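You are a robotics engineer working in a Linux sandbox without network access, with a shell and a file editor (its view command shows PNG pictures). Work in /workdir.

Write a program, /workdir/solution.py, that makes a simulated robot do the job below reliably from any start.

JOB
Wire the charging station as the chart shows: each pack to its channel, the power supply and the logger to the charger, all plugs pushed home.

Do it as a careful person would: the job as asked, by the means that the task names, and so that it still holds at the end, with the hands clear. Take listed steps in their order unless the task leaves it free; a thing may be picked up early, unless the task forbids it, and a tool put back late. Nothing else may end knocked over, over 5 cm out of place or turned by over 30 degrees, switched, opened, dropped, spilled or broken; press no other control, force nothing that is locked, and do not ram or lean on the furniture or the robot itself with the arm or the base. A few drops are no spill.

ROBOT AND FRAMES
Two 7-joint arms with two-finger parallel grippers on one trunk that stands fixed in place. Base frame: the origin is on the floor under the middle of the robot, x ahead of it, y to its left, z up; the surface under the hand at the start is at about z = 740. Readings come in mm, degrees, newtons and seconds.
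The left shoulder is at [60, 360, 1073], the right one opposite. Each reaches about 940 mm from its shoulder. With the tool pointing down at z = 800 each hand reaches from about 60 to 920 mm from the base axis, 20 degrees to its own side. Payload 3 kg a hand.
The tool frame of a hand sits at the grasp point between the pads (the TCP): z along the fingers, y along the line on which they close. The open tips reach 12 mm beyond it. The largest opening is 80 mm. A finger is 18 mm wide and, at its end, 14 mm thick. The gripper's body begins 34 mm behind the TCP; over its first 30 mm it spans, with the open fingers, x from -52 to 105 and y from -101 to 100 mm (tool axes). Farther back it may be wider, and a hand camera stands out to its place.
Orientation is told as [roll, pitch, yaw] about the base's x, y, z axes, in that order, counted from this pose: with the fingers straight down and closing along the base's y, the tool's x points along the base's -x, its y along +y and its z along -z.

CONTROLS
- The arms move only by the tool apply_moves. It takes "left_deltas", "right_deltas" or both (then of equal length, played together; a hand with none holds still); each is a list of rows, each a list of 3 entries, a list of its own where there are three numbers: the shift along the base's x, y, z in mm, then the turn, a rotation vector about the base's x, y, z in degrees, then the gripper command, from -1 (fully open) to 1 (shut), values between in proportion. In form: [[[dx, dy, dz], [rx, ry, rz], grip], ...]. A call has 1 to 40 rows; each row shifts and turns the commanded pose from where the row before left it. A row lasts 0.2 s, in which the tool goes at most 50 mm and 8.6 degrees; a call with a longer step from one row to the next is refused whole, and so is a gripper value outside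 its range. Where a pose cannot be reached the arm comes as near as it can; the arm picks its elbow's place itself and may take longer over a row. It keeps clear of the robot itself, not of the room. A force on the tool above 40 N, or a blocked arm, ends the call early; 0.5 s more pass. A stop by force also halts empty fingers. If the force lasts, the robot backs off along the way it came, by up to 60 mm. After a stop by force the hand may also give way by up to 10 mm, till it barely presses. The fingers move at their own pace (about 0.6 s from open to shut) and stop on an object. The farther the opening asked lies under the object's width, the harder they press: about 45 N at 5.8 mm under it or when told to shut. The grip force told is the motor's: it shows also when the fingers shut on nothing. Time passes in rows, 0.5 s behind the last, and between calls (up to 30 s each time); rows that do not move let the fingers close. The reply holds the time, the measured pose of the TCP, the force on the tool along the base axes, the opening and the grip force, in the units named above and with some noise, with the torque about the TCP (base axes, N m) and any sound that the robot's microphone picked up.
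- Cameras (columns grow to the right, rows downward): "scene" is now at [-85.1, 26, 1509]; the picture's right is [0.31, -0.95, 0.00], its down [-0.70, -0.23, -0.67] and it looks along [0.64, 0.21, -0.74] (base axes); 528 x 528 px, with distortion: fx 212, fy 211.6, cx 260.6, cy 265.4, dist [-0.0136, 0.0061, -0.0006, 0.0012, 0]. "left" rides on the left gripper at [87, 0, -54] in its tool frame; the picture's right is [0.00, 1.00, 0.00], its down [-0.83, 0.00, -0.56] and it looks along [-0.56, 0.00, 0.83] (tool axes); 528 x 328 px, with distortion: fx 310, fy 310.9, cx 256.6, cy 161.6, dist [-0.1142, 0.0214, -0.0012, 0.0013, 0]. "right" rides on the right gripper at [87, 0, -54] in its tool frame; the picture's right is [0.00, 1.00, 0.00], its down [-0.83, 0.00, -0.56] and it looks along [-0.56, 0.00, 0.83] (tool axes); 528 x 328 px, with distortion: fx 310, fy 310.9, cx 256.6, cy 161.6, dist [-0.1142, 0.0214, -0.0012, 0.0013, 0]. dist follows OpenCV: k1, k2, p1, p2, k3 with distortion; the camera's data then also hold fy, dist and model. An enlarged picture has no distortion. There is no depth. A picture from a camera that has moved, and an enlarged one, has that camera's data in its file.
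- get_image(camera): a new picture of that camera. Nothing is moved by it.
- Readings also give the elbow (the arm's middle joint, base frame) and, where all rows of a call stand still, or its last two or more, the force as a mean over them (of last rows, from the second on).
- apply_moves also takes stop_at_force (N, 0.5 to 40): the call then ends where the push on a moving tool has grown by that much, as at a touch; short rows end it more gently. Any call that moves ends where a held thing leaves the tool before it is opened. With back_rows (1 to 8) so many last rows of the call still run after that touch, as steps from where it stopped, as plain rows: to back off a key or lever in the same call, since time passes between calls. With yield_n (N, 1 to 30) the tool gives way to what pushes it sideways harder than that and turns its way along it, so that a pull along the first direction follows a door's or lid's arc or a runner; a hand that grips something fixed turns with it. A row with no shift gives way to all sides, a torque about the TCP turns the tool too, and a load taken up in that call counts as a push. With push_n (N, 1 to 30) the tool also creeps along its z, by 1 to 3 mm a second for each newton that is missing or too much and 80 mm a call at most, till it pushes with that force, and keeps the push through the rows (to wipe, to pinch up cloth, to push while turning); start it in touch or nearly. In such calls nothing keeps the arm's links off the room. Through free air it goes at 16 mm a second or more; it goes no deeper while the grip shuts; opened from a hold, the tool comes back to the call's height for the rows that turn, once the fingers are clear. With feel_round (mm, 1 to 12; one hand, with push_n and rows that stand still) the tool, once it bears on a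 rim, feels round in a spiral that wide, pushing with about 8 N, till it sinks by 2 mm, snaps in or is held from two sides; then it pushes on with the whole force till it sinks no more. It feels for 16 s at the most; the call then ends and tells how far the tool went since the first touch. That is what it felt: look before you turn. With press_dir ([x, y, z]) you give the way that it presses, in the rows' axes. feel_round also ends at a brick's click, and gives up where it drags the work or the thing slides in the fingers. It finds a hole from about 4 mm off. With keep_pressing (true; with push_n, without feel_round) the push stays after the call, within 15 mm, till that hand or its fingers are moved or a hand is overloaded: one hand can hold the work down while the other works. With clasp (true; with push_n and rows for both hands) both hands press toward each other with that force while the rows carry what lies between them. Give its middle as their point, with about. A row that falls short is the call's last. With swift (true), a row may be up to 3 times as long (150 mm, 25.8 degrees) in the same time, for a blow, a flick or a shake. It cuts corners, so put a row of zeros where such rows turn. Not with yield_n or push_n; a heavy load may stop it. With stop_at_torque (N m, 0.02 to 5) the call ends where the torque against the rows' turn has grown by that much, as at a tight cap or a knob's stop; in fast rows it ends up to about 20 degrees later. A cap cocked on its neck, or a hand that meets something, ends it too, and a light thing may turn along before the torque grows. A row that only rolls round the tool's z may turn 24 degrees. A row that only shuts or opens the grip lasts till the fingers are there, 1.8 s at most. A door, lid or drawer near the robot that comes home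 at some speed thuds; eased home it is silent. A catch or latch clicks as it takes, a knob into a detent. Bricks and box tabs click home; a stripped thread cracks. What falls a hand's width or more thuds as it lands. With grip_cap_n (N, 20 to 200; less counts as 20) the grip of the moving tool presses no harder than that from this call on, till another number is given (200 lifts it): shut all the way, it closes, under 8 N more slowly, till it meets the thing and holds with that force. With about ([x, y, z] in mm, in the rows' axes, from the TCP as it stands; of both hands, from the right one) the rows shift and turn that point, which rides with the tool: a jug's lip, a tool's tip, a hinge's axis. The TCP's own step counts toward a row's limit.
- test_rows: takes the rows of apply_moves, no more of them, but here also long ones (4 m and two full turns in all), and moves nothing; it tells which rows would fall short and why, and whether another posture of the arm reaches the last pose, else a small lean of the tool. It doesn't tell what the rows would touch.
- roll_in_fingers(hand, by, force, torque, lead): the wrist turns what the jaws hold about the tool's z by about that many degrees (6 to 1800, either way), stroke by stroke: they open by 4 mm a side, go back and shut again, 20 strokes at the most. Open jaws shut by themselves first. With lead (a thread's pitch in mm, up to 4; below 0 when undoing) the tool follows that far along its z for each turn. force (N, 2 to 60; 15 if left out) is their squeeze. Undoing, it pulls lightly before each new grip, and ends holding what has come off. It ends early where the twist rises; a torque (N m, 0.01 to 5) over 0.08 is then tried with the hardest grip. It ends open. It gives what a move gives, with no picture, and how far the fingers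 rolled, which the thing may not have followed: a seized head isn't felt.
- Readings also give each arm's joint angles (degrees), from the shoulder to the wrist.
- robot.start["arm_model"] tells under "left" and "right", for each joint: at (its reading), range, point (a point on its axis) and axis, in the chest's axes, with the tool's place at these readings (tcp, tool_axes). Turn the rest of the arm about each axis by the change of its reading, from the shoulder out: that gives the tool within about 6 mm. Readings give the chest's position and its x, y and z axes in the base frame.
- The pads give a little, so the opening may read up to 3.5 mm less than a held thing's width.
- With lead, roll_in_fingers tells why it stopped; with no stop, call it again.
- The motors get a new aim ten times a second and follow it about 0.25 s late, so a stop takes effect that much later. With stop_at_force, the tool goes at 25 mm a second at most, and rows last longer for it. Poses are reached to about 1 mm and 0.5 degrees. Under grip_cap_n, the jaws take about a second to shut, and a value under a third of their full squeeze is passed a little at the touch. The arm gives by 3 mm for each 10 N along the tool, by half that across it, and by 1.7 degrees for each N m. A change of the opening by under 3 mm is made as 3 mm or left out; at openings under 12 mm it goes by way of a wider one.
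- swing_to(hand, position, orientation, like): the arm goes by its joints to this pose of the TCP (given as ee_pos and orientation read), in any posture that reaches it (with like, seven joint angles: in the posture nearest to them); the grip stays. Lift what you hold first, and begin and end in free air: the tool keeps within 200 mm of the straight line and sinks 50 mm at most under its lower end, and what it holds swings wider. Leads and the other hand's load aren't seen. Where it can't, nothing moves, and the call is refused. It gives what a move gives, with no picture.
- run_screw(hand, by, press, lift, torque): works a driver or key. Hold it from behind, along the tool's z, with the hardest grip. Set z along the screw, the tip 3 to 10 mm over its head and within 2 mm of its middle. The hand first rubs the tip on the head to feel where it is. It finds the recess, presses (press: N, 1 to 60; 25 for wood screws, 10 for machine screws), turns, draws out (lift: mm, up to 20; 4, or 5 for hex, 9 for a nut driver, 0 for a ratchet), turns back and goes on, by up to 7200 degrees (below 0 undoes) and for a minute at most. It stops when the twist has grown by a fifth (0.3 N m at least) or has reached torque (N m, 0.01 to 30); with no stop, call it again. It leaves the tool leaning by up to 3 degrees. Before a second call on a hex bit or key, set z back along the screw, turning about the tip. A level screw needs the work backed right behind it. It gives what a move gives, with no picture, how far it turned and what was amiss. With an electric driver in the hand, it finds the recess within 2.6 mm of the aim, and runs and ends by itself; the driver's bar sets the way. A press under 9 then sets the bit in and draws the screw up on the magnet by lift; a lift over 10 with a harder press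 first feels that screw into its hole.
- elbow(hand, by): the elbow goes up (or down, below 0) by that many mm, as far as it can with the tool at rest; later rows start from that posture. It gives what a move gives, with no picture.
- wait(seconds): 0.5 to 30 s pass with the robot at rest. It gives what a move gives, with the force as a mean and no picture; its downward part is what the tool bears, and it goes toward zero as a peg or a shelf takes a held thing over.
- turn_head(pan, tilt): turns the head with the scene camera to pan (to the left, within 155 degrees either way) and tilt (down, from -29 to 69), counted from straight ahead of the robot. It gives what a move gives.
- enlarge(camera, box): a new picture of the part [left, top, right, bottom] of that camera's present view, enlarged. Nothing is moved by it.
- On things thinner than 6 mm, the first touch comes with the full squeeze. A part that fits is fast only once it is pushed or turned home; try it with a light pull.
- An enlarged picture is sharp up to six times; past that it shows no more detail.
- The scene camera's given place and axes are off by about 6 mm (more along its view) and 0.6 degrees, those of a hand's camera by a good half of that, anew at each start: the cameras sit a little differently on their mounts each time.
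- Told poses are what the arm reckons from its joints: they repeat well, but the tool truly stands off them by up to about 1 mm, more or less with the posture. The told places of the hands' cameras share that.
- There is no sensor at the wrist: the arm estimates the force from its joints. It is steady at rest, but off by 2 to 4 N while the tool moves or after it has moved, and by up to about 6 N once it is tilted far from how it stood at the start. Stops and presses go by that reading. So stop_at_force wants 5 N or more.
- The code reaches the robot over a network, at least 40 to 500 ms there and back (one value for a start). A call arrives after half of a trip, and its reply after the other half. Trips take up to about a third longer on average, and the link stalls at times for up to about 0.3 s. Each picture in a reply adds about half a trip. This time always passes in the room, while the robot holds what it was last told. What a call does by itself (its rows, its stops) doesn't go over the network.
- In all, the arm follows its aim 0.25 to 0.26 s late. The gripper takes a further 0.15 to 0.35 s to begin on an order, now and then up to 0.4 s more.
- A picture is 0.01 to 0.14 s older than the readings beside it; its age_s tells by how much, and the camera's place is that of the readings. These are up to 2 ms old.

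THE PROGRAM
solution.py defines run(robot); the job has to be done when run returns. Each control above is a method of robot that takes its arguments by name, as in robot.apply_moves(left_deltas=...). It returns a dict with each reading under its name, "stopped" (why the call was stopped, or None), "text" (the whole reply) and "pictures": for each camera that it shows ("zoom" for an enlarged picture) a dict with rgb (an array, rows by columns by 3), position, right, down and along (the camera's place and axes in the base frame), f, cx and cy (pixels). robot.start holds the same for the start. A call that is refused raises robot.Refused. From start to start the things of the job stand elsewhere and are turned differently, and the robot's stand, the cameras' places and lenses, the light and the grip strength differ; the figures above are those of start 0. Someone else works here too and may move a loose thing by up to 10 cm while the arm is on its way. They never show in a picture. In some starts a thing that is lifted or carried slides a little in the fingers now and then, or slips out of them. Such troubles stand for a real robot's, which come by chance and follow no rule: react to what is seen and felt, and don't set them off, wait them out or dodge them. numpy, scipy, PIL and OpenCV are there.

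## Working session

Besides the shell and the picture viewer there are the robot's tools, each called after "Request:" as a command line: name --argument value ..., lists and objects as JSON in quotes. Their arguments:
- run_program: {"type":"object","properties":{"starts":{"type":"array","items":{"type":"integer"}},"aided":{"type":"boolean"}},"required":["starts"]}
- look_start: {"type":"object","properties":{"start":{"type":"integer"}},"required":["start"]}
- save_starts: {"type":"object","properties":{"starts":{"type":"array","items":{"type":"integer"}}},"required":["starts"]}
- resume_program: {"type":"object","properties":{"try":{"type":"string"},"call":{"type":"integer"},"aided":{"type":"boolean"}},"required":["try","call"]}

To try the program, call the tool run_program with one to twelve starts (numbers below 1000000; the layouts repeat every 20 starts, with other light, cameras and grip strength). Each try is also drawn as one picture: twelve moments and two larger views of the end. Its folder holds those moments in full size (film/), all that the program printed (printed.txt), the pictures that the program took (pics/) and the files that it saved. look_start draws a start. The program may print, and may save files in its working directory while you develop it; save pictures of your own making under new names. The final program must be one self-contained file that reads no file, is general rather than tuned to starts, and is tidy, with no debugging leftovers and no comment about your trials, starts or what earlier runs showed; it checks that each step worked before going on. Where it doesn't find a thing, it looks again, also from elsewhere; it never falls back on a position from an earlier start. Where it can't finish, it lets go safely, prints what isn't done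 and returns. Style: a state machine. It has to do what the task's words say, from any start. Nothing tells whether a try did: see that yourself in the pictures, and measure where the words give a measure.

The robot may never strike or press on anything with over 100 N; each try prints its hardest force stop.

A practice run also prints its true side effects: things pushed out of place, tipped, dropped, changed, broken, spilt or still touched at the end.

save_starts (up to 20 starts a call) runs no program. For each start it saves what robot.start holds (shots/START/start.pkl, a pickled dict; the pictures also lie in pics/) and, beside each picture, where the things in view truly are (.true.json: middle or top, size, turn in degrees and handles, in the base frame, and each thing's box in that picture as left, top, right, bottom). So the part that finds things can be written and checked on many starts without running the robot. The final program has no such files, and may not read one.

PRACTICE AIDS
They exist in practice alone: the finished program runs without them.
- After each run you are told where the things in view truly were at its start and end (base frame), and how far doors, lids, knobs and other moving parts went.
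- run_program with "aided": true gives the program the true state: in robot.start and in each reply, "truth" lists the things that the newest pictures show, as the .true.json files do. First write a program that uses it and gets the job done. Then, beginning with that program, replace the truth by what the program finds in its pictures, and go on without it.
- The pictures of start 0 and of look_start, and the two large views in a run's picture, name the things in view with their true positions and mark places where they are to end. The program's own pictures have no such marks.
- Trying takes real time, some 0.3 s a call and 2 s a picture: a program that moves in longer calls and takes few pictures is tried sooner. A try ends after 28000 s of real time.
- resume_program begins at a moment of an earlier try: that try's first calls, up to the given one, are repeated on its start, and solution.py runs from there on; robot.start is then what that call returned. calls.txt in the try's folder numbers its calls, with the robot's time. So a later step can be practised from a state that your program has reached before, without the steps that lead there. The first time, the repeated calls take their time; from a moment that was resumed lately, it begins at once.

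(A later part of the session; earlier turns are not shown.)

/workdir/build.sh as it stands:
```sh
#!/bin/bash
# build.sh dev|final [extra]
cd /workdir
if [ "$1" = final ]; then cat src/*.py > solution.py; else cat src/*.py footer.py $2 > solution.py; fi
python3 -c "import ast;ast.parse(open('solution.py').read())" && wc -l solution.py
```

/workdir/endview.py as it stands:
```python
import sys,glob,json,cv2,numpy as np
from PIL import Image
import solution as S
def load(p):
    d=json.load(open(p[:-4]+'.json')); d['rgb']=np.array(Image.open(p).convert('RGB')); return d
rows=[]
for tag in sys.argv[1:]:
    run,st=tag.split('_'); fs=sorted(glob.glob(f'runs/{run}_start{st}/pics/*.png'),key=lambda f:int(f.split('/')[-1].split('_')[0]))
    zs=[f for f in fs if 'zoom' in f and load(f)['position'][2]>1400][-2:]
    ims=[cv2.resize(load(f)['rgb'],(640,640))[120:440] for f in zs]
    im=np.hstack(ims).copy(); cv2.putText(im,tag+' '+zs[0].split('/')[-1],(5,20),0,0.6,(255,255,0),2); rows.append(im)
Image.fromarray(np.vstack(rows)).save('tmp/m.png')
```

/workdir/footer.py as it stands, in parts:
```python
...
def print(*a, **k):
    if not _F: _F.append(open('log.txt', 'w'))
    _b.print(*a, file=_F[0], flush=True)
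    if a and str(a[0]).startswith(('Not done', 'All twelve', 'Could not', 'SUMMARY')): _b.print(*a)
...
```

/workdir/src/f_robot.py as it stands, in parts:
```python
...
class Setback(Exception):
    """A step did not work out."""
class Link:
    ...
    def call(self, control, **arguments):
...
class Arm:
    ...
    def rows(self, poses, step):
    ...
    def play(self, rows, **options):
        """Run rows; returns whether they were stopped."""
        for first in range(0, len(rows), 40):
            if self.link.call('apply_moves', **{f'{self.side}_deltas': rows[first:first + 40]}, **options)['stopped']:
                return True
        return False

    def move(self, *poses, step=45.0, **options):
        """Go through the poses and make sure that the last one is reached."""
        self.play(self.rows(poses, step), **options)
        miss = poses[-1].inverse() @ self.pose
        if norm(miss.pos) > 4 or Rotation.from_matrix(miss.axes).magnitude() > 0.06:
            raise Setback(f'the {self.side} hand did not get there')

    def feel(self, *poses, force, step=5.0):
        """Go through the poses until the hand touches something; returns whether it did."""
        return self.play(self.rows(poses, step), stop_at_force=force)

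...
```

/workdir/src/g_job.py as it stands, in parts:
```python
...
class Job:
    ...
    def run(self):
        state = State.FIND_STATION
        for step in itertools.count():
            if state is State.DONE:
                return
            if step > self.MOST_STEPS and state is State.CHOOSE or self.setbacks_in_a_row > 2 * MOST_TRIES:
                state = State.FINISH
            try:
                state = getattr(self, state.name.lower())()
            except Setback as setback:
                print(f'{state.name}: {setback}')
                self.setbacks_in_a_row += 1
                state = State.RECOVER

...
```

Request:
resume_program --try "036_start155" --call 137

```text
start 155: the program ran to its end; ended at 269 s after 0 calls; force stops 0; side effects: charge lead2 a is still touched; picture: runs/039_start155/film.png
truly, at the start (base frame, mm): black power lead middle [420.0, 333.0, 743.0]; black power plug middle [541.0, 307.0, 746.0], turned -113.0 degrees; black power plug middle [521.0, 262.0, 746.0], turned -111.0 degrees; red charging lead middle [398.0, 471.0, 743.0]; yellow charging plug middle [505.0, 532.0, 746.0], turned -71.0 degrees; yellow charging plug middle [520.0, 487.0, 746.0], turned -71.0 degrees; red charging lead middle [376.0, 314.0, 745.0]; yellow charging plug middle [474.0, 392.0, 746.0], turned -58.0 degrees; yellow charging plug middle [490.0, 352.0, 746.0], turned -58.0 degrees; red charging lead middle [368.0, 99.0, 743.0]; yellow charging plug middle [490.0, 84.0, 746.0], turned -109.0 degrees; yellow charging plug middle [475.0, 38.0, 746.0], turned -109.0 degrees; red charging lead middle [434.0, -111.0, 743.0]; yellow charging plug middle [535.0, -41.0, 746.0], turned -66.0 degrees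; yellow charging plug middle [554.0, -85.0, 746.0], turned -66.0 degrees; white data lead middle [378.0, 173.0, 743.0]
truly, at the end (base frame, mm): black power lead middle [420.0, 333.0, 743.0]; black power plug middle [541.0, 307.0, 746.0], turned -114.0 degrees; black power plug middle [521.0, 262.0, 746.0], turned -111.0 degrees; red charging lead middle [398.0, 471.0, 743.0]; yellow charging plug middle [505.0, 532.0, 746.0], turned -71.0 degrees; yellow charging plug middle [520.0, 487.0, 746.0], turned -71.0 degrees; red charging lead middle [376.0, 313.0, 745.0]; yellow charging plug middle [474.0, 392.0, 746.0], turned -57.0 degrees; yellow charging plug middle [490.0, 352.0, 746.0], turned -58.0 degrees; red charging lead middle [473.0, 114.0, 754.0]; yellow charging plug middle [591.0, 165.0, 772.0], turned -90.0 degrees; yellow charging plug middle [591.0, 60.0, 772.0], turned -90.0 degrees; red charging lead middle [467.0, 10.0, 748.0]; yellow charging plug middle [560.0, -41.0, 746.0], turned -133.0 degrees; yellow charging plug middle [591.0, 0.0, 772.0], turned -90.0 degrees; white data lead middle [475.0, 38.0, 752.0]
t: 269.1
left_ee_pos: [467.7, 387.7, 754.2]
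left_orientation: [0.0, -15.0, 32.1]
left_wrist_force: [0.0, 1.6, 1.8]
left_mean force: [0.1, 1.54, 2.14]
left_wrist_torque: [-0.15, 0.13, 0.18]
left_width: 16.2
left_finger_force: 42.8
left_joint angles: [18.6, 26.9, -16.2, 156.9, 6.8, -15.0, 30.2]
left_elbow: [270.0, 314.0, 1319.0]
right_ee_pos: [440.4, -419.2, 1030.4]
right_orientation: [-0.1, 0.0, -0.3]
right_wrist_force: [-1.1, -0.2, 0.7]
right_mean force: [-1.08, -0.2, 0.61]
right_wrist_torque: [0.03, -0.14, 0.09]
right_width: 50.2
right_finger_force: 0.0
right_joint angles: [-1.6, -26.0, -7.0, 151.4, -3.9, 54.6, -5.4]
right_elbow: [-5.0, -368.0, 1392.8]
left joints allow a turn about the tool's z of: [320.0, -160.0]
chest position: [-0.0, -0.0, 1073.0]
chest axes: [[1.0, 0.0, 0.0], [0.0, 1.0, 0.0], [0.0, 0.0, 1.0]]
head pan, tilt: [20.4, 48.9]
```

Request:
resume_program --try "036_start155" --call 138

```text
start 155: the program ran to its end; ended at 271 s after 0 calls; force stops 0; side effects: none; picture: runs/040_start155/film.png
truly, at the start (base frame, mm): black power lead middle [420.0, 333.0, 743.0]; black power plug middle [541.0, 307.0, 746.0], turned -113.0 degrees; black power plug middle [521.0, 262.0, 746.0], turned -111.0 degrees; red charging lead middle [398.0, 471.0, 743.0]; yellow charging plug middle [505.0, 532.0, 746.0], turned -71.0 degrees; yellow charging plug middle [520.0, 487.0, 746.0], turned -71.0 degrees; red charging lead middle [376.0, 314.0, 745.0]; yellow charging plug middle [474.0, 392.0, 746.0], turned -58.0 degrees; yellow charging plug middle [490.0, 352.0, 746.0], turned -58.0 degrees; red charging lead middle [368.0, 99.0, 743.0]; yellow charging plug middle [490.0, 84.0, 746.0], turned -109.0 degrees; yellow charging plug middle [475.0, 38.0, 746.0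], turned -109.0 degrees; red charging lead middle [434.0, -111.0, 743.0]; yellow charging plug middle [535.0, -41.0, 746.0], turned -66.0 degrees; yellow charging plug middle [554.0, -85.0, 746.0], turned -66.0 degrees; white data lead middle [378.0, 173.0, 743.0]
truly, at the end (base frame, mm): black power lead middle [420.0, 333.0, 743.0]; black power plug middle [540.0, 307.0, 746.0], turned -114.0 degrees; black power plug middle [521.0, 262.0, 746.0], turned -111.0 degrees; red charging lead middle [398.0, 471.0, 743.0]; yellow charging plug middle [505.0, 532.0, 746.0], turned -71.0 degrees; red charging lead middle [379.0, 327.0, 745.0]; yellow charging plug middle [486.0, 402.0, 746.0], turned -64.0 degrees; yellow charging plug middle [490.0, 352.0, 746.0], turned -56.0 degrees; red charging lead middle [473.0, 114.0, 754.0]; yellow charging plug middle [591.0, 165.0, 772.0], turned -90.0 degrees; yellow charging plug middle [591.0, 60.0, 772.0], turned -90.0 degrees; red charging lead middle [467.0, 10.0, 748.0]; yellow charging plug middle [560.0, -41.0, 746.0], turned -133.0 degrees; yellow charging plug middle [591.0, 0.0, 772.0], turned -90.0 degrees; white data lead middle [475.0, 38.0, 752.0]; white data plug middle [544.0, 200.0, 746.0], turned -35.0 degrees
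t: 270.9
left_ee_pos: [507.5, 418.9, 801.3]
left_orientation: [0.4, -15.0, 15.2]
left_wrist_force: [-0.4, -0.4, 1.1]
left_wrist_torque: [-0.01, 0.05, 0.02]
left_width: 0.0
left_finger_force: 31.7
left_joint angles: [2.9, 18.5, -10.3, 153.5, -5.5, -6.6, 14.3]
left_elbow: [238.1, 366.0, 1346.9]
right_ee_pos: [440.2, -419.4, 1030.2]
right_orientation: [-0.1, 0.0, -0.3]
right_wrist_force: [0.0, -1.8, -1.5]
right_wrist_torque: [0.08, -0.01, 0.07]
right_width: 50.2
right_finger_force: 0.1
right_joint angles: [-1.6, -26.0, -7.0, 151.4, -3.9, 54.5, -5.4]
right_elbow: [-4.9, -367.9, 1392.9]
left joints allow a turn about the tool's z of: [280.0, -170.0]
chest position: [-0.1, -0.4, 1073.0]
chest axes: [[1.0, 0.0, 0.0001], [0.0, 1.0, 0.0004], [-0.0001, -0.0004, 1.0]]
head pan, tilt: [20.4, 48.9]
stopped in row 6 (left hand): the held thing left the tool; the commanded pose is now the measured one
```

```bash
cd /workdir && cp old/sol_036_final.py solution.py && cmp solution.py runs/036_start227/solution.py && echo restored
```

```text
restored
```

```bash
cd /workdir && python3 - <<'E'
p='src/f_robot.py'; s=open(p).read()
old='''        """Run rows; returns whether they were stopped."""
        for first in range(0, len(rows), 40):
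            if self.link.call('apply_moves', **{f'{self.side}_deltas': rows[first:first + 40]}, **options)['stopped']:
                return True
        return False
'''
new='''        """Run rows; returns why they were stopped, or None."""
        for first in range(0, len(rows), 40):
            reply = self.link.call('apply_moves', **{f'{self.side}_deltas': rows[first:first + 40]}, **options)
            if reply['stopped']:
                return reply['stopped']
        return None
'''
assert old in s; s=s.replace(old,new)
old='''        self.play(self.rows(poses, step), **options)
        miss ='''
new='''        stopped = self.play(self.rows(poses, step), **options)
        miss ='''
assert old in s; s=s.replace(old,new)
old="raise Setback(f'the {self.side} hand did not get there')"
new="raise Setback(stopped or f'the {self.side} hand did not get there')"
assert old in s; s=s.replace(old,new)
old="        return self.play(self.rows(poses, step), stop_at_force=force)"
new="        return bool(self.play(self.rows(poses, step), stop_at_force=force))"
assert old in s; s=s.replace(old,new)
open(p,'w').write(s)
p='src/g_job.py'; s=open(p).read()
old="""            except Setback as setback:
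                print(f'{state.name}: {setback}')
"""
new="""            except (Setback, ValueError, LookupError) as setback:    # a step failed, or a picture made no sense
                print(f'{state.name}: {setback}')
"""
assert old in s; s=s.replace(old,new)
open(p,'w').write(s)
E
./build.sh final && diff old/sol_036_final.py solution.py; grep -n "\.play(" solution.py | grep -E "if |= |return"; python3 -c "import solution"
```

```text
2118 solution.py
1527c1527
<         """Run rows; returns whether they were stopped."""
---
>         """Run rows; returns why they were stopped, or None."""
1529,1531c1529,1532
<             if self.link.call('apply_moves', **{f'{self.side}_deltas': rows[first:first + 40]}, **options)['stopped']:
<                 return True
<         return False
---
>             reply = self.link.call('apply_moves', **{f'{self.side}_deltas': rows[first:first + 40]}, **options)
>             if reply['stopped']:
>                 return reply['stopped']
>         return None
1535c1536
<         self.play(self.rows(poses, step), **options)
---
>         stopped = self.play(self.rows(poses, step), **options)
1538c1539
<             raise Setback(f'the {self.side} hand did not get there')
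---
>             raise Setback(stopped or f'the {self.side} hand did not get there')
1542c1543
<         return self.play(self.rows(poses, step), stop_at_force=force)
---
>         return bool(self.play(self.rows(poses, step), stop_at_force=force))
1638c1639
<             except Setback as setback:
---
>             except (Setback, ValueError, LookupError) as setback:    # a step failed, or a picture made no sense
1536:        stopped = self.play(self.rows(poses, step), **options)
1543:        return bool(self.play(self.rows(poses, step), stop_at_force=force))
```

Request:
run_program --starts '[160,162,163,164,165,166,168,170,171,172]'

```text
start 160: the program ran to its end; ended at 945 s after 395 calls; force stops 0; side effects: none; picture: runs/041_start160/film.png
truly, at the start (base frame, mm): black power lead middle [603.0, 141.0, 743.0]; black power plug middle [709.0, 198.0, 746.0], turned -67.0 degrees; black power plug middle [728.0, 154.0, 746.0], turned -67.0 degrees; red charging lead middle [580.0, 466.0, 743.0]; yellow charging plug middle [687.0, 526.0, 746.0], turned -72.0 degrees; yellow charging plug middle [702.0, 480.0, 746.0], turned -72.0 degrees; red charging lead middle [608.0, 318.0, 743.0]; yellow charging plug middle [690.0, 409.0, 746.0], turned -53.0 degrees; yellow charging plug middle [719.0, 370.0, 746.0], turned -53.0 degrees; red charging lead middle [532.0, 33.0, 743.0]; yellow charging plug middle [655.0, 35.0, 746.0], turned -99.0 degrees; yellow charging plug middle [646.0, -12.0, 746.0], turned -98.0 degrees; red charging lead middle [600.0, -63.0, 743.0]; yellow charging plug middle [719.0, -34.0, 746.0], turned -88.0 degrees; yellow charging plug middle [721.0, -82.0, 746.0], turned -88.0 degrees; white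 data lead middle [569.0, 63.0, 744.0]
truly, at the end (base frame, mm): black power lead middle [631.0, 377.0, 756.0]; black power plug middle [742.0, 470.0, 772.0], turned -90.0 degrees; black power plug middle [742.0, 275.0, 772.0], turned -90.0 degrees; red charging lead middle [632.0, 297.0, 759.0]; yellow charging plug middle [741.0, 400.0, 772.0], turned -90.0 degrees; yellow charging plug middle [741.0, 195.0, 772.0], turned -90.0 degrees; red charging lead middle [623.0, 288.0, 754.0]; yellow charging plug middle [741.0, 340.0, 772.0], turned -90.0 degrees; yellow charging plug middle [741.0, 235.0, 772.0], turned -90.0 degrees; red charging lead middle [624.0, 60.0, 754.0]; yellow charging plug middle [741.0, 115.0, 772.0], turned -90.0 degrees; yellow charging plug middle [741.0, 10.0, 772.0], turned -90.0 degrees; red charging lead middle [635.0, 39.0, 758.0]; yellow charging plug middle [741.0, 155.0, 772.0], turned -90.0 degrees; yellow charging plug middle [741.0, -50.0, 772.0], turned -90.0 degrees; white data lead middle [639.0, -11.0, 760.0]
The chart gives channels 1 to 4 to: purple, orange, blue, green
TAKE: the fingers did not get a clean hold of the white lead
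TAKE: the fingers did not get a clean hold of the yellow lead
All twelve plugs are home.

start 162: the program ran to its end; ended at 752 s after 374 calls; force stops 1, the hardest at 40 N; side effects: none; picture: runs/041_start162/film.png
truly, at the start (base frame, mm): black power lead middle [470.0, 127.0, 743.0]; black power plug middle [573.0, 195.0, 746.0], turned -68.0 degrees; black power plug middle [591.0, 150.0, 746.0], turned -68.0 degrees; red charging lead middle [483.0, 373.0, 743.0]; yellow charging plug middle [604.0, 396.0, 746.0], turned -91.0 degrees; yellow charging plug middle [603.0, 348.0, 746.0], turned -91.0 degrees; red charging lead middle [521.0, 249.0, 743.0]; yellow charging plug middle [631.0, 306.0, 746.0], turned -74.0 degrees; yellow charging plug middle [644.0, 260.0, 746.0], turned -74.0 degrees; red charging lead middle [452.0, -8.0, 745.0]; yellow charging plug middle [578.0, -4.0, 746.0], turned -98.0 degrees; yellow charging plug middle [565.0, -51.0, 746.0], turned -95.0 degrees; red charging lead middle [508.0, -152.0, 743.0]; yellow charging plug middle [630.0, -133.0, 746.0], turned -92.0 degrees; yellow charging plug middle [628.0, -181.0, 746.0], turned -92.0 degrees; white data lead middle [531.0, -16.0, 743.0]
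truly, at the end (base frame, mm): black power lead middle [580.0, 324.0, 757.0]; black power plug middle [692.0, 225.0, 772.0], turned -90.0 degrees; red charging lead middle [582.0, 247.0, 757.0]; yellow charging plug middle [691.0, 350.0, 772.0], turned -90.0 degrees; yellow charging plug middle [691.0, 145.0, 772.0], turned -90.0 degrees; red charging lead middle [574.0, 241.0, 754.0]; yellow charging plug middle [691.0, 290.0, 772.0], turned -90.0 degrees; yellow charging plug middle [691.0, 185.0, 772.0], turned -90.0 degrees; red charging lead middle [583.0, -8.0, 755.0]; yellow charging plug middle [691.0, 105.0, 772.0], turned -90.0 degrees; yellow charging plug middle [691.0, -100.0, 772.0], turned -90.0 degrees; red charging lead middle [573.0, 16.0, 757.0]; yellow charging plug middle [691.0, 65.0, 772.0], turned -90.0 degrees; yellow charging plug middle [691.0, -40.0, 772.0], turned -90.0 degrees; white data lead middle [588.0, -55.0, 756.0]; white data plug middle [692.0, 25.0, 772.0], turned -90.0 degrees
The chart gives channels 1 to 4 to: purple, orange, blue, green
All twelve plugs are home.

start 163: the program ran to its end; ended at 1564 s after 732 calls; force stops 1, the hardest at 40 N; side effects: none; picture: runs/041_start163/film.png
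truly, at the start (base frame, mm): black power lead middle [589.0, 189.0, 743.0]; black power plug middle [701.0, 244.0, 746.0], turned -80.0 degrees; black power plug middle [709.0, 197.0, 746.0], turned -80.0 degrees; red charging lead middle [527.0, 465.0, 743.0]; yellow charging plug middle [648.0, 448.0, 746.0], turned -109.0 degrees; yellow charging plug middle [633.0, 403.0, 746.0], turned -109.0 degrees; red charging lead middle [502.0, 262.0, 743.0]; yellow charging plug middle [623.0, 281.0, 746.0], turned -92.0 degrees; yellow charging plug middle [621.0, 233.0, 746.0], turned -92.0 degrees; red charging lead middle [489.0, -50.0, 743.0]; yellow charging plug middle [604.0, -7.0, 746.0], turned -81.0 degrees; yellow charging plug middle [611.0, -55.0, 746.0], turned -81.0 degrees; red charging lead middle [587.0, -102.0, 743.0]; yellow charging plug middle [713.0, -107.0, 746.0], turned -119.0 degrees; yellow charging plug middle [689.0, -149.0, 746.0], turned -119.0 degrees; white data lead middle [520.0, 73.0, 743.0]
truly, at the end (base frame, mm): black power lead middle [637.0, 310.0, 755.0]; black power plug middle [742.0, 225.0, 772.0], turned -90.0 degrees; red charging lead middle [623.0, 239.0, 756.0]; yellow charging plug middle [741.0, 290.0, 772.0], turned -90.0 degrees; yellow charging plug middle [741.0, 185.0, 772.0], turned -90.0 degrees; red charging lead middle [635.0, 262.0, 755.0]; yellow charging plug middle [741.0, 350.0, 772.0], turned -90.0 degrees; yellow charging plug middle [741.0, 145.0, 772.0], turned -90.0 degrees; red charging lead middle [641.0, -29.0, 758.0]; yellow charging plug middle [741.0, 65.0, 772.0], turned -90.0 degrees; yellow charging plug middle [741.0, -40.0, 772.0], turned -90.0 degrees; red charging lead middle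 [636.0, -14.0, 758.0]; yellow charging plug middle [741.0, 105.0, 772.0], turned -90.0 degrees; yellow charging plug middle [741.0, -100.0, 772.0], turned -90.0 degrees; white data lead middle [657.0, -85.0, 762.0]; white data plug middle [741.0, 26.0, 772.0], turned -90.0 degrees
The chart gives channels 1 to 4 to: purple, orange, blue, green
LAY_DOWN: the black plug slipped out
TAKE: something is in the way of the yellow plug
TAKE: something is in the way of the white plug
PINCH: something is in the way of the white plug
TAKE: something is in the way of the yellow plug
TAKE: something is in the way of the yellow plug
PINCH: the fingers did not get a clean hold of the yellow lead
TAKE: something is in the way of the yellow plug
APPROACH: the cord of the yellow plug is not where it was
PINCH: the fingers did not get a clean hold of the yellow lead
APPROACH: the cord of the yellow plug is not where it was
DRAG: something is in the way of the yellow plug
DRAG: something is in the way of the yellow plug
DRAG: something is in the way of the yellow plug
APPROACH: the cord of the yellow plug is not where it was
All twelve plugs are home.

start 164: the program ran to its end; ended at 681 s after 332 calls; force stops 0; side effects: none; picture: runs/041_start164/film.png
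truly, at the start (base frame, mm): black power lead middle [481.0, 204.0, 743.0]; black power plug middle [597.0, 165.0, 746.0], turned -114.0 degrees; black power plug middle [575.0, 122.0, 746.0], turned -117.0 degrees; red charging lead middle [507.0, 438.0, 743.0]; yellow charging plug middle [630.0, 443.0, 746.0], turned -99.0 degrees; yellow charging plug middle [623.0, 396.0, 746.0], turned -99.0 degrees; red charging lead middle [548.0, 221.0, 744.0]; yellow charging plug middle [651.0, 288.0, 746.0], turned -69.0 degrees; yellow charging plug middle [667.0, 243.0, 746.0], turned -67.0 degrees; red charging lead middle [548.0, -15.0, 743.0]; yellow charging plug middle [671.0, -15.0, 746.0], turned -101.0 degrees; yellow charging plug middle [661.0, -62.0, 746.0], turned -101.0 degrees; red charging lead middle [445.0, -174.0, 743.0]; yellow charging plug middle [552.0, -115.0, 746.0], turned -72.0 degrees; yellow charging plug middle [567.0, -160.0, 746.0], turned -72.0 degrees; white data lead middle [516.0, 117.0, 743.0]
truly, at the end (base frame, mm): black power lead middle [584.0, 309.0, 754.0]; black power plug middle [691.0, 225.0, 771.0], turned -90.0 degrees; red charging lead middle [589.0, 262.0, 758.0]; yellow charging plug middle [691.0, 350.0, 772.0], turned -90.0 degrees; yellow charging plug middle [691.0, 145.0, 772.0], turned -90.0 degrees; red charging lead middle [579.0, 259.0, 754.0]; yellow charging plug middle [691.0, 290.0, 772.0], turned -90.0 degrees; yellow charging plug middle [691.0, 185.0, 772.0], turned -90.0 degrees; red charging lead middle [586.0, -11.0, 756.0]; yellow charging plug middle [691.0, 105.0, 772.0], turned -90.0 degrees; yellow charging plug middle [691.0, -100.0, 772.0], turned -90.0 degrees; red charging lead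 middle [573.0, 16.0, 758.0]; yellow charging plug middle [691.0, 65.0, 772.0], turned -90.0 degrees; yellow charging plug middle [691.0, -40.0, 772.0], turned -90.0 degrees; white data lead middle [584.0, -55.0, 756.0]; white data plug middle [691.0, 25.0, 772.0], turned -90.0 degrees
The chart gives channels 1 to 4 to: purple, orange, blue, green
All twelve plugs are home.

start 165: the program ran to its end; ended at 764 s after 364 calls; force stops 0; side effects: none; picture: runs/041_start165/film.png
truly, at the start (base frame, mm): black power lead middle [366.0, 95.0, 743.0]; black power plug middle [486.0, 126.0, 746.0], turned -89.0 degrees; black power plug middle [487.0, 81.0, 746.0], turned -88.0 degrees; red charging lead middle [364.0, 317.0, 743.0]; yellow charging plug middle [458.0, 397.0, 746.0], turned -61.0 degrees; yellow charging plug middle [481.0, 355.0, 746.0], turned -61.0 degrees; red charging lead middle [458.0, 200.0, 743.0]; yellow charging plug middle [560.0, 268.0, 746.0], turned -67.0 degrees; yellow charging plug middle [578.0, 223.0, 746.0], turned -67.0 degrees; red charging lead middle [358.0, -22.0, 743.0]; yellow charging plug middle [481.0, -25.0, 746.0], turned -102.0 degrees; yellow charging plug middle [471.0, -72.0, 746.0], turned -102.0 degrees; red charging lead middle [455.0, -119.0, 743.0]; yellow charging plug middle [577.0, -133.0, 746.0], turned -107.0 degrees; yellow charging plug middle [562.0, -178.0, 746.0], turned -107.0 degrees; white data lead middle [449.0, 75.0, 743.0]
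truly, at the end (base frame, mm): black power lead middle [480.0, 323.0, 756.0]; red charging lead middle [482.0, 246.0, 757.0]; yellow charging plug middle [591.0, 350.0, 772.0], turned -90.0 degrees; yellow charging plug middle [591.0, 145.0, 772.0], turned -90.0 degrees; red charging lead middle [474.0, 241.0, 754.0]; yellow charging plug middle [591.0, 185.0, 772.0], turned -90.0 degrees; red charging lead middle [475.0, 2.0, 756.0]; yellow charging plug middle [591.0, 65.0, 772.0], turned -90.0 degrees; yellow charging plug middle [591.0, -40.0, 772.0], turned -90.0 degrees; red charging lead middle [482.0, 2.0, 758.0]; yellow charging plug middle [591.0, 105.0, 772.0], turned -90.0 degrees; yellow charging plug middle [591.0, -100.0, 772.0], turned -90.0 degrees; white data lead middle [486.0, -51.0, 756.0]; white data plug middle [591.0, 25.0, 772.0], turned -90.0 degrees; white data plug middle [592.0, -170.0, 772.0], turned -90.0 degrees; teal mailer left inner wall middle [419.0, -408.0, 741.0], turned to 0.0 degrees (shut 90.0, open 0.0)
truly, parts that move: teal mailer left inner wall turns from 90 (shut) to 0 (open) degrees: 0 at the start, 0 to 0 on the way, 0 at the end
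The chart gives channels 1 to 4 to: purple, orange, blue, green
All twelve plugs are home.

start 166: the program ran to its end; ended at 820 s after 384 calls; force stops 0; side effects: none; picture: runs/041_start166/film.png
truly, at the start (base frame, mm): black power lead middle [504.0, 250.0, 749.0]; black power plug middle [620.0, 282.0, 746.0], turned -87.0 degrees; black power plug middle [622.0, 232.0, 746.0], turned -88.0 degrees; red charging lead middle [435.0, 344.0, 744.0]; yellow charging plug middle [531.0, 420.0, 746.0], turned -62.0 degrees; yellow charging plug middle [554.0, 377.0, 746.0], turned -65.0 degrees; red charging lead middle [439.0, 274.0, 743.0]; yellow charging plug middle [560.0, 281.0, 746.0], turned -97.0 degrees; yellow charging plug middle [558.0, 235.0, 746.0], turned -97.0 degrees; red charging lead middle [514.0, -69.0, 744.0]; yellow charging plug middle [612.0, 4.0, 746.0], turned -68.0 degrees; yellow charging plug middle [630.0, -40.0, 746.0], turned -68.0 degrees; red charging lead middle [414.0, -32.0, 743.0]; yellow charging plug middle [536.0, -41.0, 746.0], turned -106.0 degrees; yellow charging plug middle [524.0, -87.0, 746.0], turned -106.0 degrees; white data lead middle [439.0, 130.0, 743.0]
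truly, at the end (base frame, mm): black power lead middle [539.0, 310.0, 759.0]; black power plug middle [642.0, 225.0, 772.0], turned -90.0 degrees; red charging lead middle [526.0, 252.0, 757.0]; yellow charging plug middle [641.0, 290.0, 772.0], turned -90.0 degrees; yellow charging plug middle [641.0, 185.0, 772.0], turned -90.0 degrees; red charging lead middle [532.0, 247.0, 757.0]; yellow charging plug middle [641.0, 350.0, 772.0], turned -90.0 degrees; yellow charging plug middle [641.0, 145.0, 772.0], turned -90.0 degrees; red charging lead middle [525.0, 2.0, 756.0]; yellow charging plug middle [641.0, 65.0, 772.0], turned -90.0 degrees; yellow charging plug middle [641.0, -40.0, 772.0], turned -90.0 degrees; red charging lead middle [532.0, 4.0, 757.0]; yellow charging plug middle [641.0, 105.0, 772.0], turned -90.0 degrees; yellow charging plug middle [641.0, -100.0, 772.0], turned -90.0 degrees; white data lead middle [533.0, -69.0, 755.0]; white data plug middle [641.0, 25.0, 772.0], turned -90.0 degrees
The chart gives channels 1 to 4 to: purple, orange, blue, green
All twelve plugs are home.

start 168: the program ran to its end; ended at 780 s after 370 calls; force stops 0; side effects: none; picture: runs/041_start168/film.png
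truly, at the start (base frame, mm): black power lead middle [422.0, 186.0, 743.0]; black power plug middle [540.0, 223.0, 746.0], turned -84.0 degrees; black power plug middle [545.0, 176.0, 746.0], turned -84.0 degrees; red charging lead middle [344.0, 403.0, 743.0]; yellow charging plug middle [464.0, 426.0, 746.0], turned -91.0 degrees; yellow charging plug middle [464.0, 378.0, 746.0], turned -91.0 degrees; red charging lead middle [379.0, 322.0, 743.0]; yellow charging plug middle [501.0, 333.0, 746.0], turned -96.0 degrees; yellow charging plug middle [496.0, 285.0, 746.0], turned -96.0 degrees; red charging lead middle [422.0, -81.0, 743.0]; yellow charging plug middle [522.0, -15.0, 746.0], turned -73.0 degrees; yellow charging plug middle [546.0, -59.0, 746.0], turned -69.0 degrees; red charging lead middle [401.0, -142.0, 744.0]; yellow charging plug middle [519.0, -131.0, 746.0], turned -96.0 degrees; yellow charging plug middle [522.0, -159.0, 746.0], turned -88.0 degrees; white data lead middle [354.0, 121.0, 743.0]
truly, at the end (base frame, mm): black power lead middle [487.0, 313.0, 755.0]; black power plug middle [592.0, 420.0, 772.0], turned -90.0 degrees; black power plug middle [592.0, 225.0, 772.0], turned -90.0 degrees; red charging lead middle [473.0, 236.0, 756.0]; yellow charging plug middle [591.0, 290.0, 772.0], turned -90.0 degrees; yellow charging plug middle [591.0, 185.0, 772.0], turned -90.0 degrees; red charging lead middle [485.0, 262.0, 756.0]; yellow charging plug middle [591.0, 350.0, 772.0], turned -90.0 degrees; yellow charging plug middle [591.0, 145.0, 772.0], turned -90.0 degrees; red charging lead middle [485.0, -6.0, 754.0]; yellow charging plug middle [591.0, 105.0, 772.0], turned -90.0 degrees; yellow charging plug middle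 [591.0, -100.0, 772.0], turned -90.0 degrees; red charging lead middle [473.0, 11.0, 756.0]; yellow charging plug middle [591.0, 65.0, 772.0], turned -90.0 degrees; yellow charging plug middle [591.0, -40.0, 772.0], turned -90.0 degrees; white data lead middle [481.0, -73.0, 757.0]
The chart gives channels 1 to 4 to: purple, orange, blue, green
All twelve plugs are home.

start 170: the program ran to its end; ended at 698 s after 357 calls; force stops 0; side effects: none; picture: runs/041_start170/film.png
truly, at the start (base frame, mm): black power lead middle [490.0, 165.0, 744.0]; black power plug middle [619.0, 167.0, 746.0], turned -99.0 degrees; black power plug middle [599.0, 115.0, 746.0], turned -101.0 degrees; red charging lead middle [485.0, 336.0, 743.0]; yellow charging plug middle [586.0, 405.0, 746.0], turned -67.0 degrees; yellow charging plug middle [605.0, 361.0, 746.0], turned -67.0 degrees; red charging lead middle [554.0, 327.0, 746.0]; yellow charging plug middle [665.0, 370.0, 746.0], turned -79.0 degrees; yellow charging plug middle [674.0, 323.0, 746.0], turned -79.0 degrees; red charging lead middle [444.0, 39.0, 743.0]; yellow charging plug middle [564.0, 62.0, 746.0], turned -90.0 degrees; yellow charging plug middle [564.0, 14.0, 746.0], turned -90.0 degrees; red charging lead middle [555.0, -50.0, 743.0]; yellow charging plug middle [670.0, -6.0, 746.0], turned -80.0 degrees; yellow charging plug middle [678.0, -53.0, 746.0], turned -80.0 degrees; white data lead middle [568.0, 186.0, 743.0]
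truly, at the end (base frame, mm): black power lead middle [580.0, 323.0, 757.0]; red charging lead middle [582.0, 248.0, 757.0]; yellow charging plug middle [691.0, 350.0, 772.0], turned -90.0 degrees; yellow charging plug middle [691.0, 145.0, 772.0], turned -90.0 degrees; red charging lead middle [577.0, 243.0, 757.0]; yellow charging plug middle [691.0, 290.0, 772.0], turned -90.0 degrees; yellow charging plug middle [691.0, 185.0, 772.0], turned -90.0 degrees; red charging lead middle [582.0, 1.0, 757.0]; yellow charging plug middle [691.0, 105.0, 772.0], turned -90.0 degrees; yellow charging plug middle [691.0, -100.0, 772.0], turned -90.0 degrees; red charging lead middle [577.0, -2.0, 754.0]; yellow charging plug middle [691.0, 65.0, 772.0], turned -90.0 degrees; yellow charging plug middle [691.0, -40.0, 772.0], turned -90.0 degrees; white data lead middle [583.0, -56.0, 757.0]; white data plug middle [692.0, 25.0, 772.0], turned -90.0 degrees; white data plug middle [691.0, -170.0, 772.0], turned -90.0 degrees
The chart gives channels 1 to 4 to: purple, orange, blue, green
All twelve plugs are home.

start 171: the program ran to its end; ended at 827 s after 440 calls; force stops 0; side effects: none; picture: runs/041_start171/film.png
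truly, at the start (base frame, mm): black power lead middle [528.0, 183.0, 743.0]; black power plug middle [651.0, 172.0, 746.0], turned -106.0 degrees; black power plug middle [637.0, 126.0, 746.0], turned -106.0 degrees; red charging lead middle [506.0, 436.0, 743.0]; yellow charging plug middle [629.0, 429.0, 746.0], turned -105.0 degrees; yellow charging plug middle [616.0, 382.0, 746.0], turned -105.0 degrees; red charging lead middle [592.0, 267.0, 743.0]; yellow charging plug middle [702.0, 321.0, 746.0], turned -75.0 degrees; yellow charging plug middle [715.0, 275.0, 746.0], turned -75.0 degrees; red charging lead middle [504.0, 53.0, 743.0]; yellow charging plug middle [622.0, 19.0, 746.0], turned -117.0 degrees; yellow charging plug middle [599.0, -24.0, 746.0], turned -118.0 degrees; red charging lead middle [542.0, -102.0, 743.0]; yellow charging plug middle [656.0, -148.0, 746.0], turned -123.0 degrees; yellow charging plug middle [629.0, -188.0, 746.0], turned -123.0 degrees; white data lead middle [608.0, 83.0, 743.0]
truly, at the end (base frame, mm): black power lead middle [631.0, 321.0, 756.0]; black power plug middle [742.0, 420.0, 772.0], turned -90.0 degrees; black power plug middle [742.0, 225.0, 772.0], turned -90.0 degrees; red charging lead middle [632.0, 248.0, 759.0]; yellow charging plug middle [741.0, 350.0, 772.0], turned -90.0 degrees; yellow charging plug middle [741.0, 145.0, 772.0], turned -90.0 degrees; red charging lead middle [624.0, 237.0, 754.0]; yellow charging plug middle [741.0, 185.0, 772.0], turned -90.0 degrees; red charging lead middle [623.0, 10.0, 754.0]; yellow charging plug middle [741.0, 65.0, 772.0], turned -90.0 degrees; yellow charging plug middle [741.0, -40.0, 772.0], turned -90.0 degrees; red charging lead middle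 [635.0, -7.0, 759.0]; yellow charging plug middle [741.0, 105.0, 772.0], turned -90.0 degrees; yellow charging plug middle [741.0, -100.0, 772.0], turned -90.0 degrees; white data lead middle [636.0, -51.0, 757.0]; white data plug middle [741.0, 25.0, 772.0], turned -90.0 degrees
truly, parts that move: teal mailer left front ear turns from 90 (shut) to 0 (open) degrees: -0 at the start, -0 to -0 on the way, -0 at the end; teal mailer left inner wall turns from 90 (shut) to 0 (open) degrees: 0 at the start, 0 to 0 on the way, 0 at the end; teal mailer left wall top turns from 90 (shut) to 0 (open) degrees: 0 at the start, 0 to 0 on the way, 0 at the end
The chart gives channels 1 to 4 to: purple, orange, blue, green
All twelve plugs are home.

start 172: the program ran to its end; ended at 775 s after 401 calls; force stops 0; side effects: none; picture: runs/041_start172/film.png
truly, at the start (base frame, mm): black power lead middle [608.0, 252.0, 743.0]; black power plug middle [731.0, 245.0, 746.0], turned -104.0 degrees; black power plug middle [719.0, 198.0, 746.0], turned -104.0 degrees; red charging lead middle [545.0, 472.0, 743.0]; yellow charging plug middle [662.0, 512.0, 746.0], turned -82.0 degrees; yellow charging plug middle [668.0, 464.0, 746.0], turned -82.0 degrees; red charging lead middle [488.0, 315.0, 743.0]; yellow charging plug middle [607.0, 348.0, 746.0], turned -86.0 degrees; yellow charging plug middle [610.0, 300.0, 746.0], turned -87.0 degrees; red charging lead middle [548.0, -66.0, 743.0]; yellow charging plug middle [640.0, 17.0, 746.0], turned -59.0 degrees; yellow charging plug middle [665.0, -26.0, 746.0], turned -60.0 degrees; red charging lead middle [599.0, 16.0, 743.0]; yellow charging plug middle [716.0, 53.0, 746.0], turned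 -84.0 degrees; yellow charging plug middle [722.0, 5.0, 746.0], turned -84.0 degrees; white data lead middle [504.0, 153.0, 743.0]
truly, at the end (base frame, mm): black power lead middle [638.0, 362.0, 754.0]; black power plug middle [742.0, 470.0, 772.0], turned -90.0 degrees; black power plug middle [742.0, 275.0, 772.0], turned -90.0 degrees; red charging lead middle [623.0, 286.0, 757.0]; yellow charging plug middle [741.0, 340.0, 772.0], turned -90.0 degrees; yellow charging plug middle [741.0, 235.0, 773.0], turned -90.0 degrees; red charging lead middle [634.0, 309.0, 756.0]; yellow charging plug middle [741.0, 400.0, 772.0], turned -90.0 degrees; yellow charging plug middle [741.0, 195.0, 772.0], turned -90.0 degrees; red charging lead middle [635.0, 40.0, 759.0]; yellow charging plug middle [741.0, 155.0, 772.0], turned -90.0 degrees; yellow charging plug middle [741.0, -50.0, 772.0], turned -90.0 degrees; red charging lead middle [623.0, 62.0, 754.0]; yellow charging plug middle [741.0, 115.0, 772.0], turned -90.0 degrees; yellow charging plug middle [741.0, 10.0, 772.0], turned -90.0 degrees; white data lead middle [634.0, -2.0, 759.0]
The chart gives channels 1 to 4 to: purple, orange, blue, green
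PINCH: the fingers did not get a clean hold of the black lead
All twelve plugs are home.
```

```bash
cd /workdir && python3 endview.py 041_160 041_162 041_163 041_164 && cp tmp/m.png tmp/m1.png && python3 endview.py 041_165 041_166 041_168 041_170 && cp tmp/m.png tmp/m2.png && python3 endview.py 041_171 041_172 && cp tmp/m.png tmp/m3.png; md5sum solution.py; wc -l solution.py; ls runs | tail -15
```

```text
1b3260d6f5fa901251a83c1bded6e6e9  solution.py
2118 solution.py
036_start227
037_start148
038_start148
039_start155
040_start155
041_start160
041_start162
041_start163
041_start164
041_start165
041_start166
041_start168
041_start170
041_start171
041_start172
```

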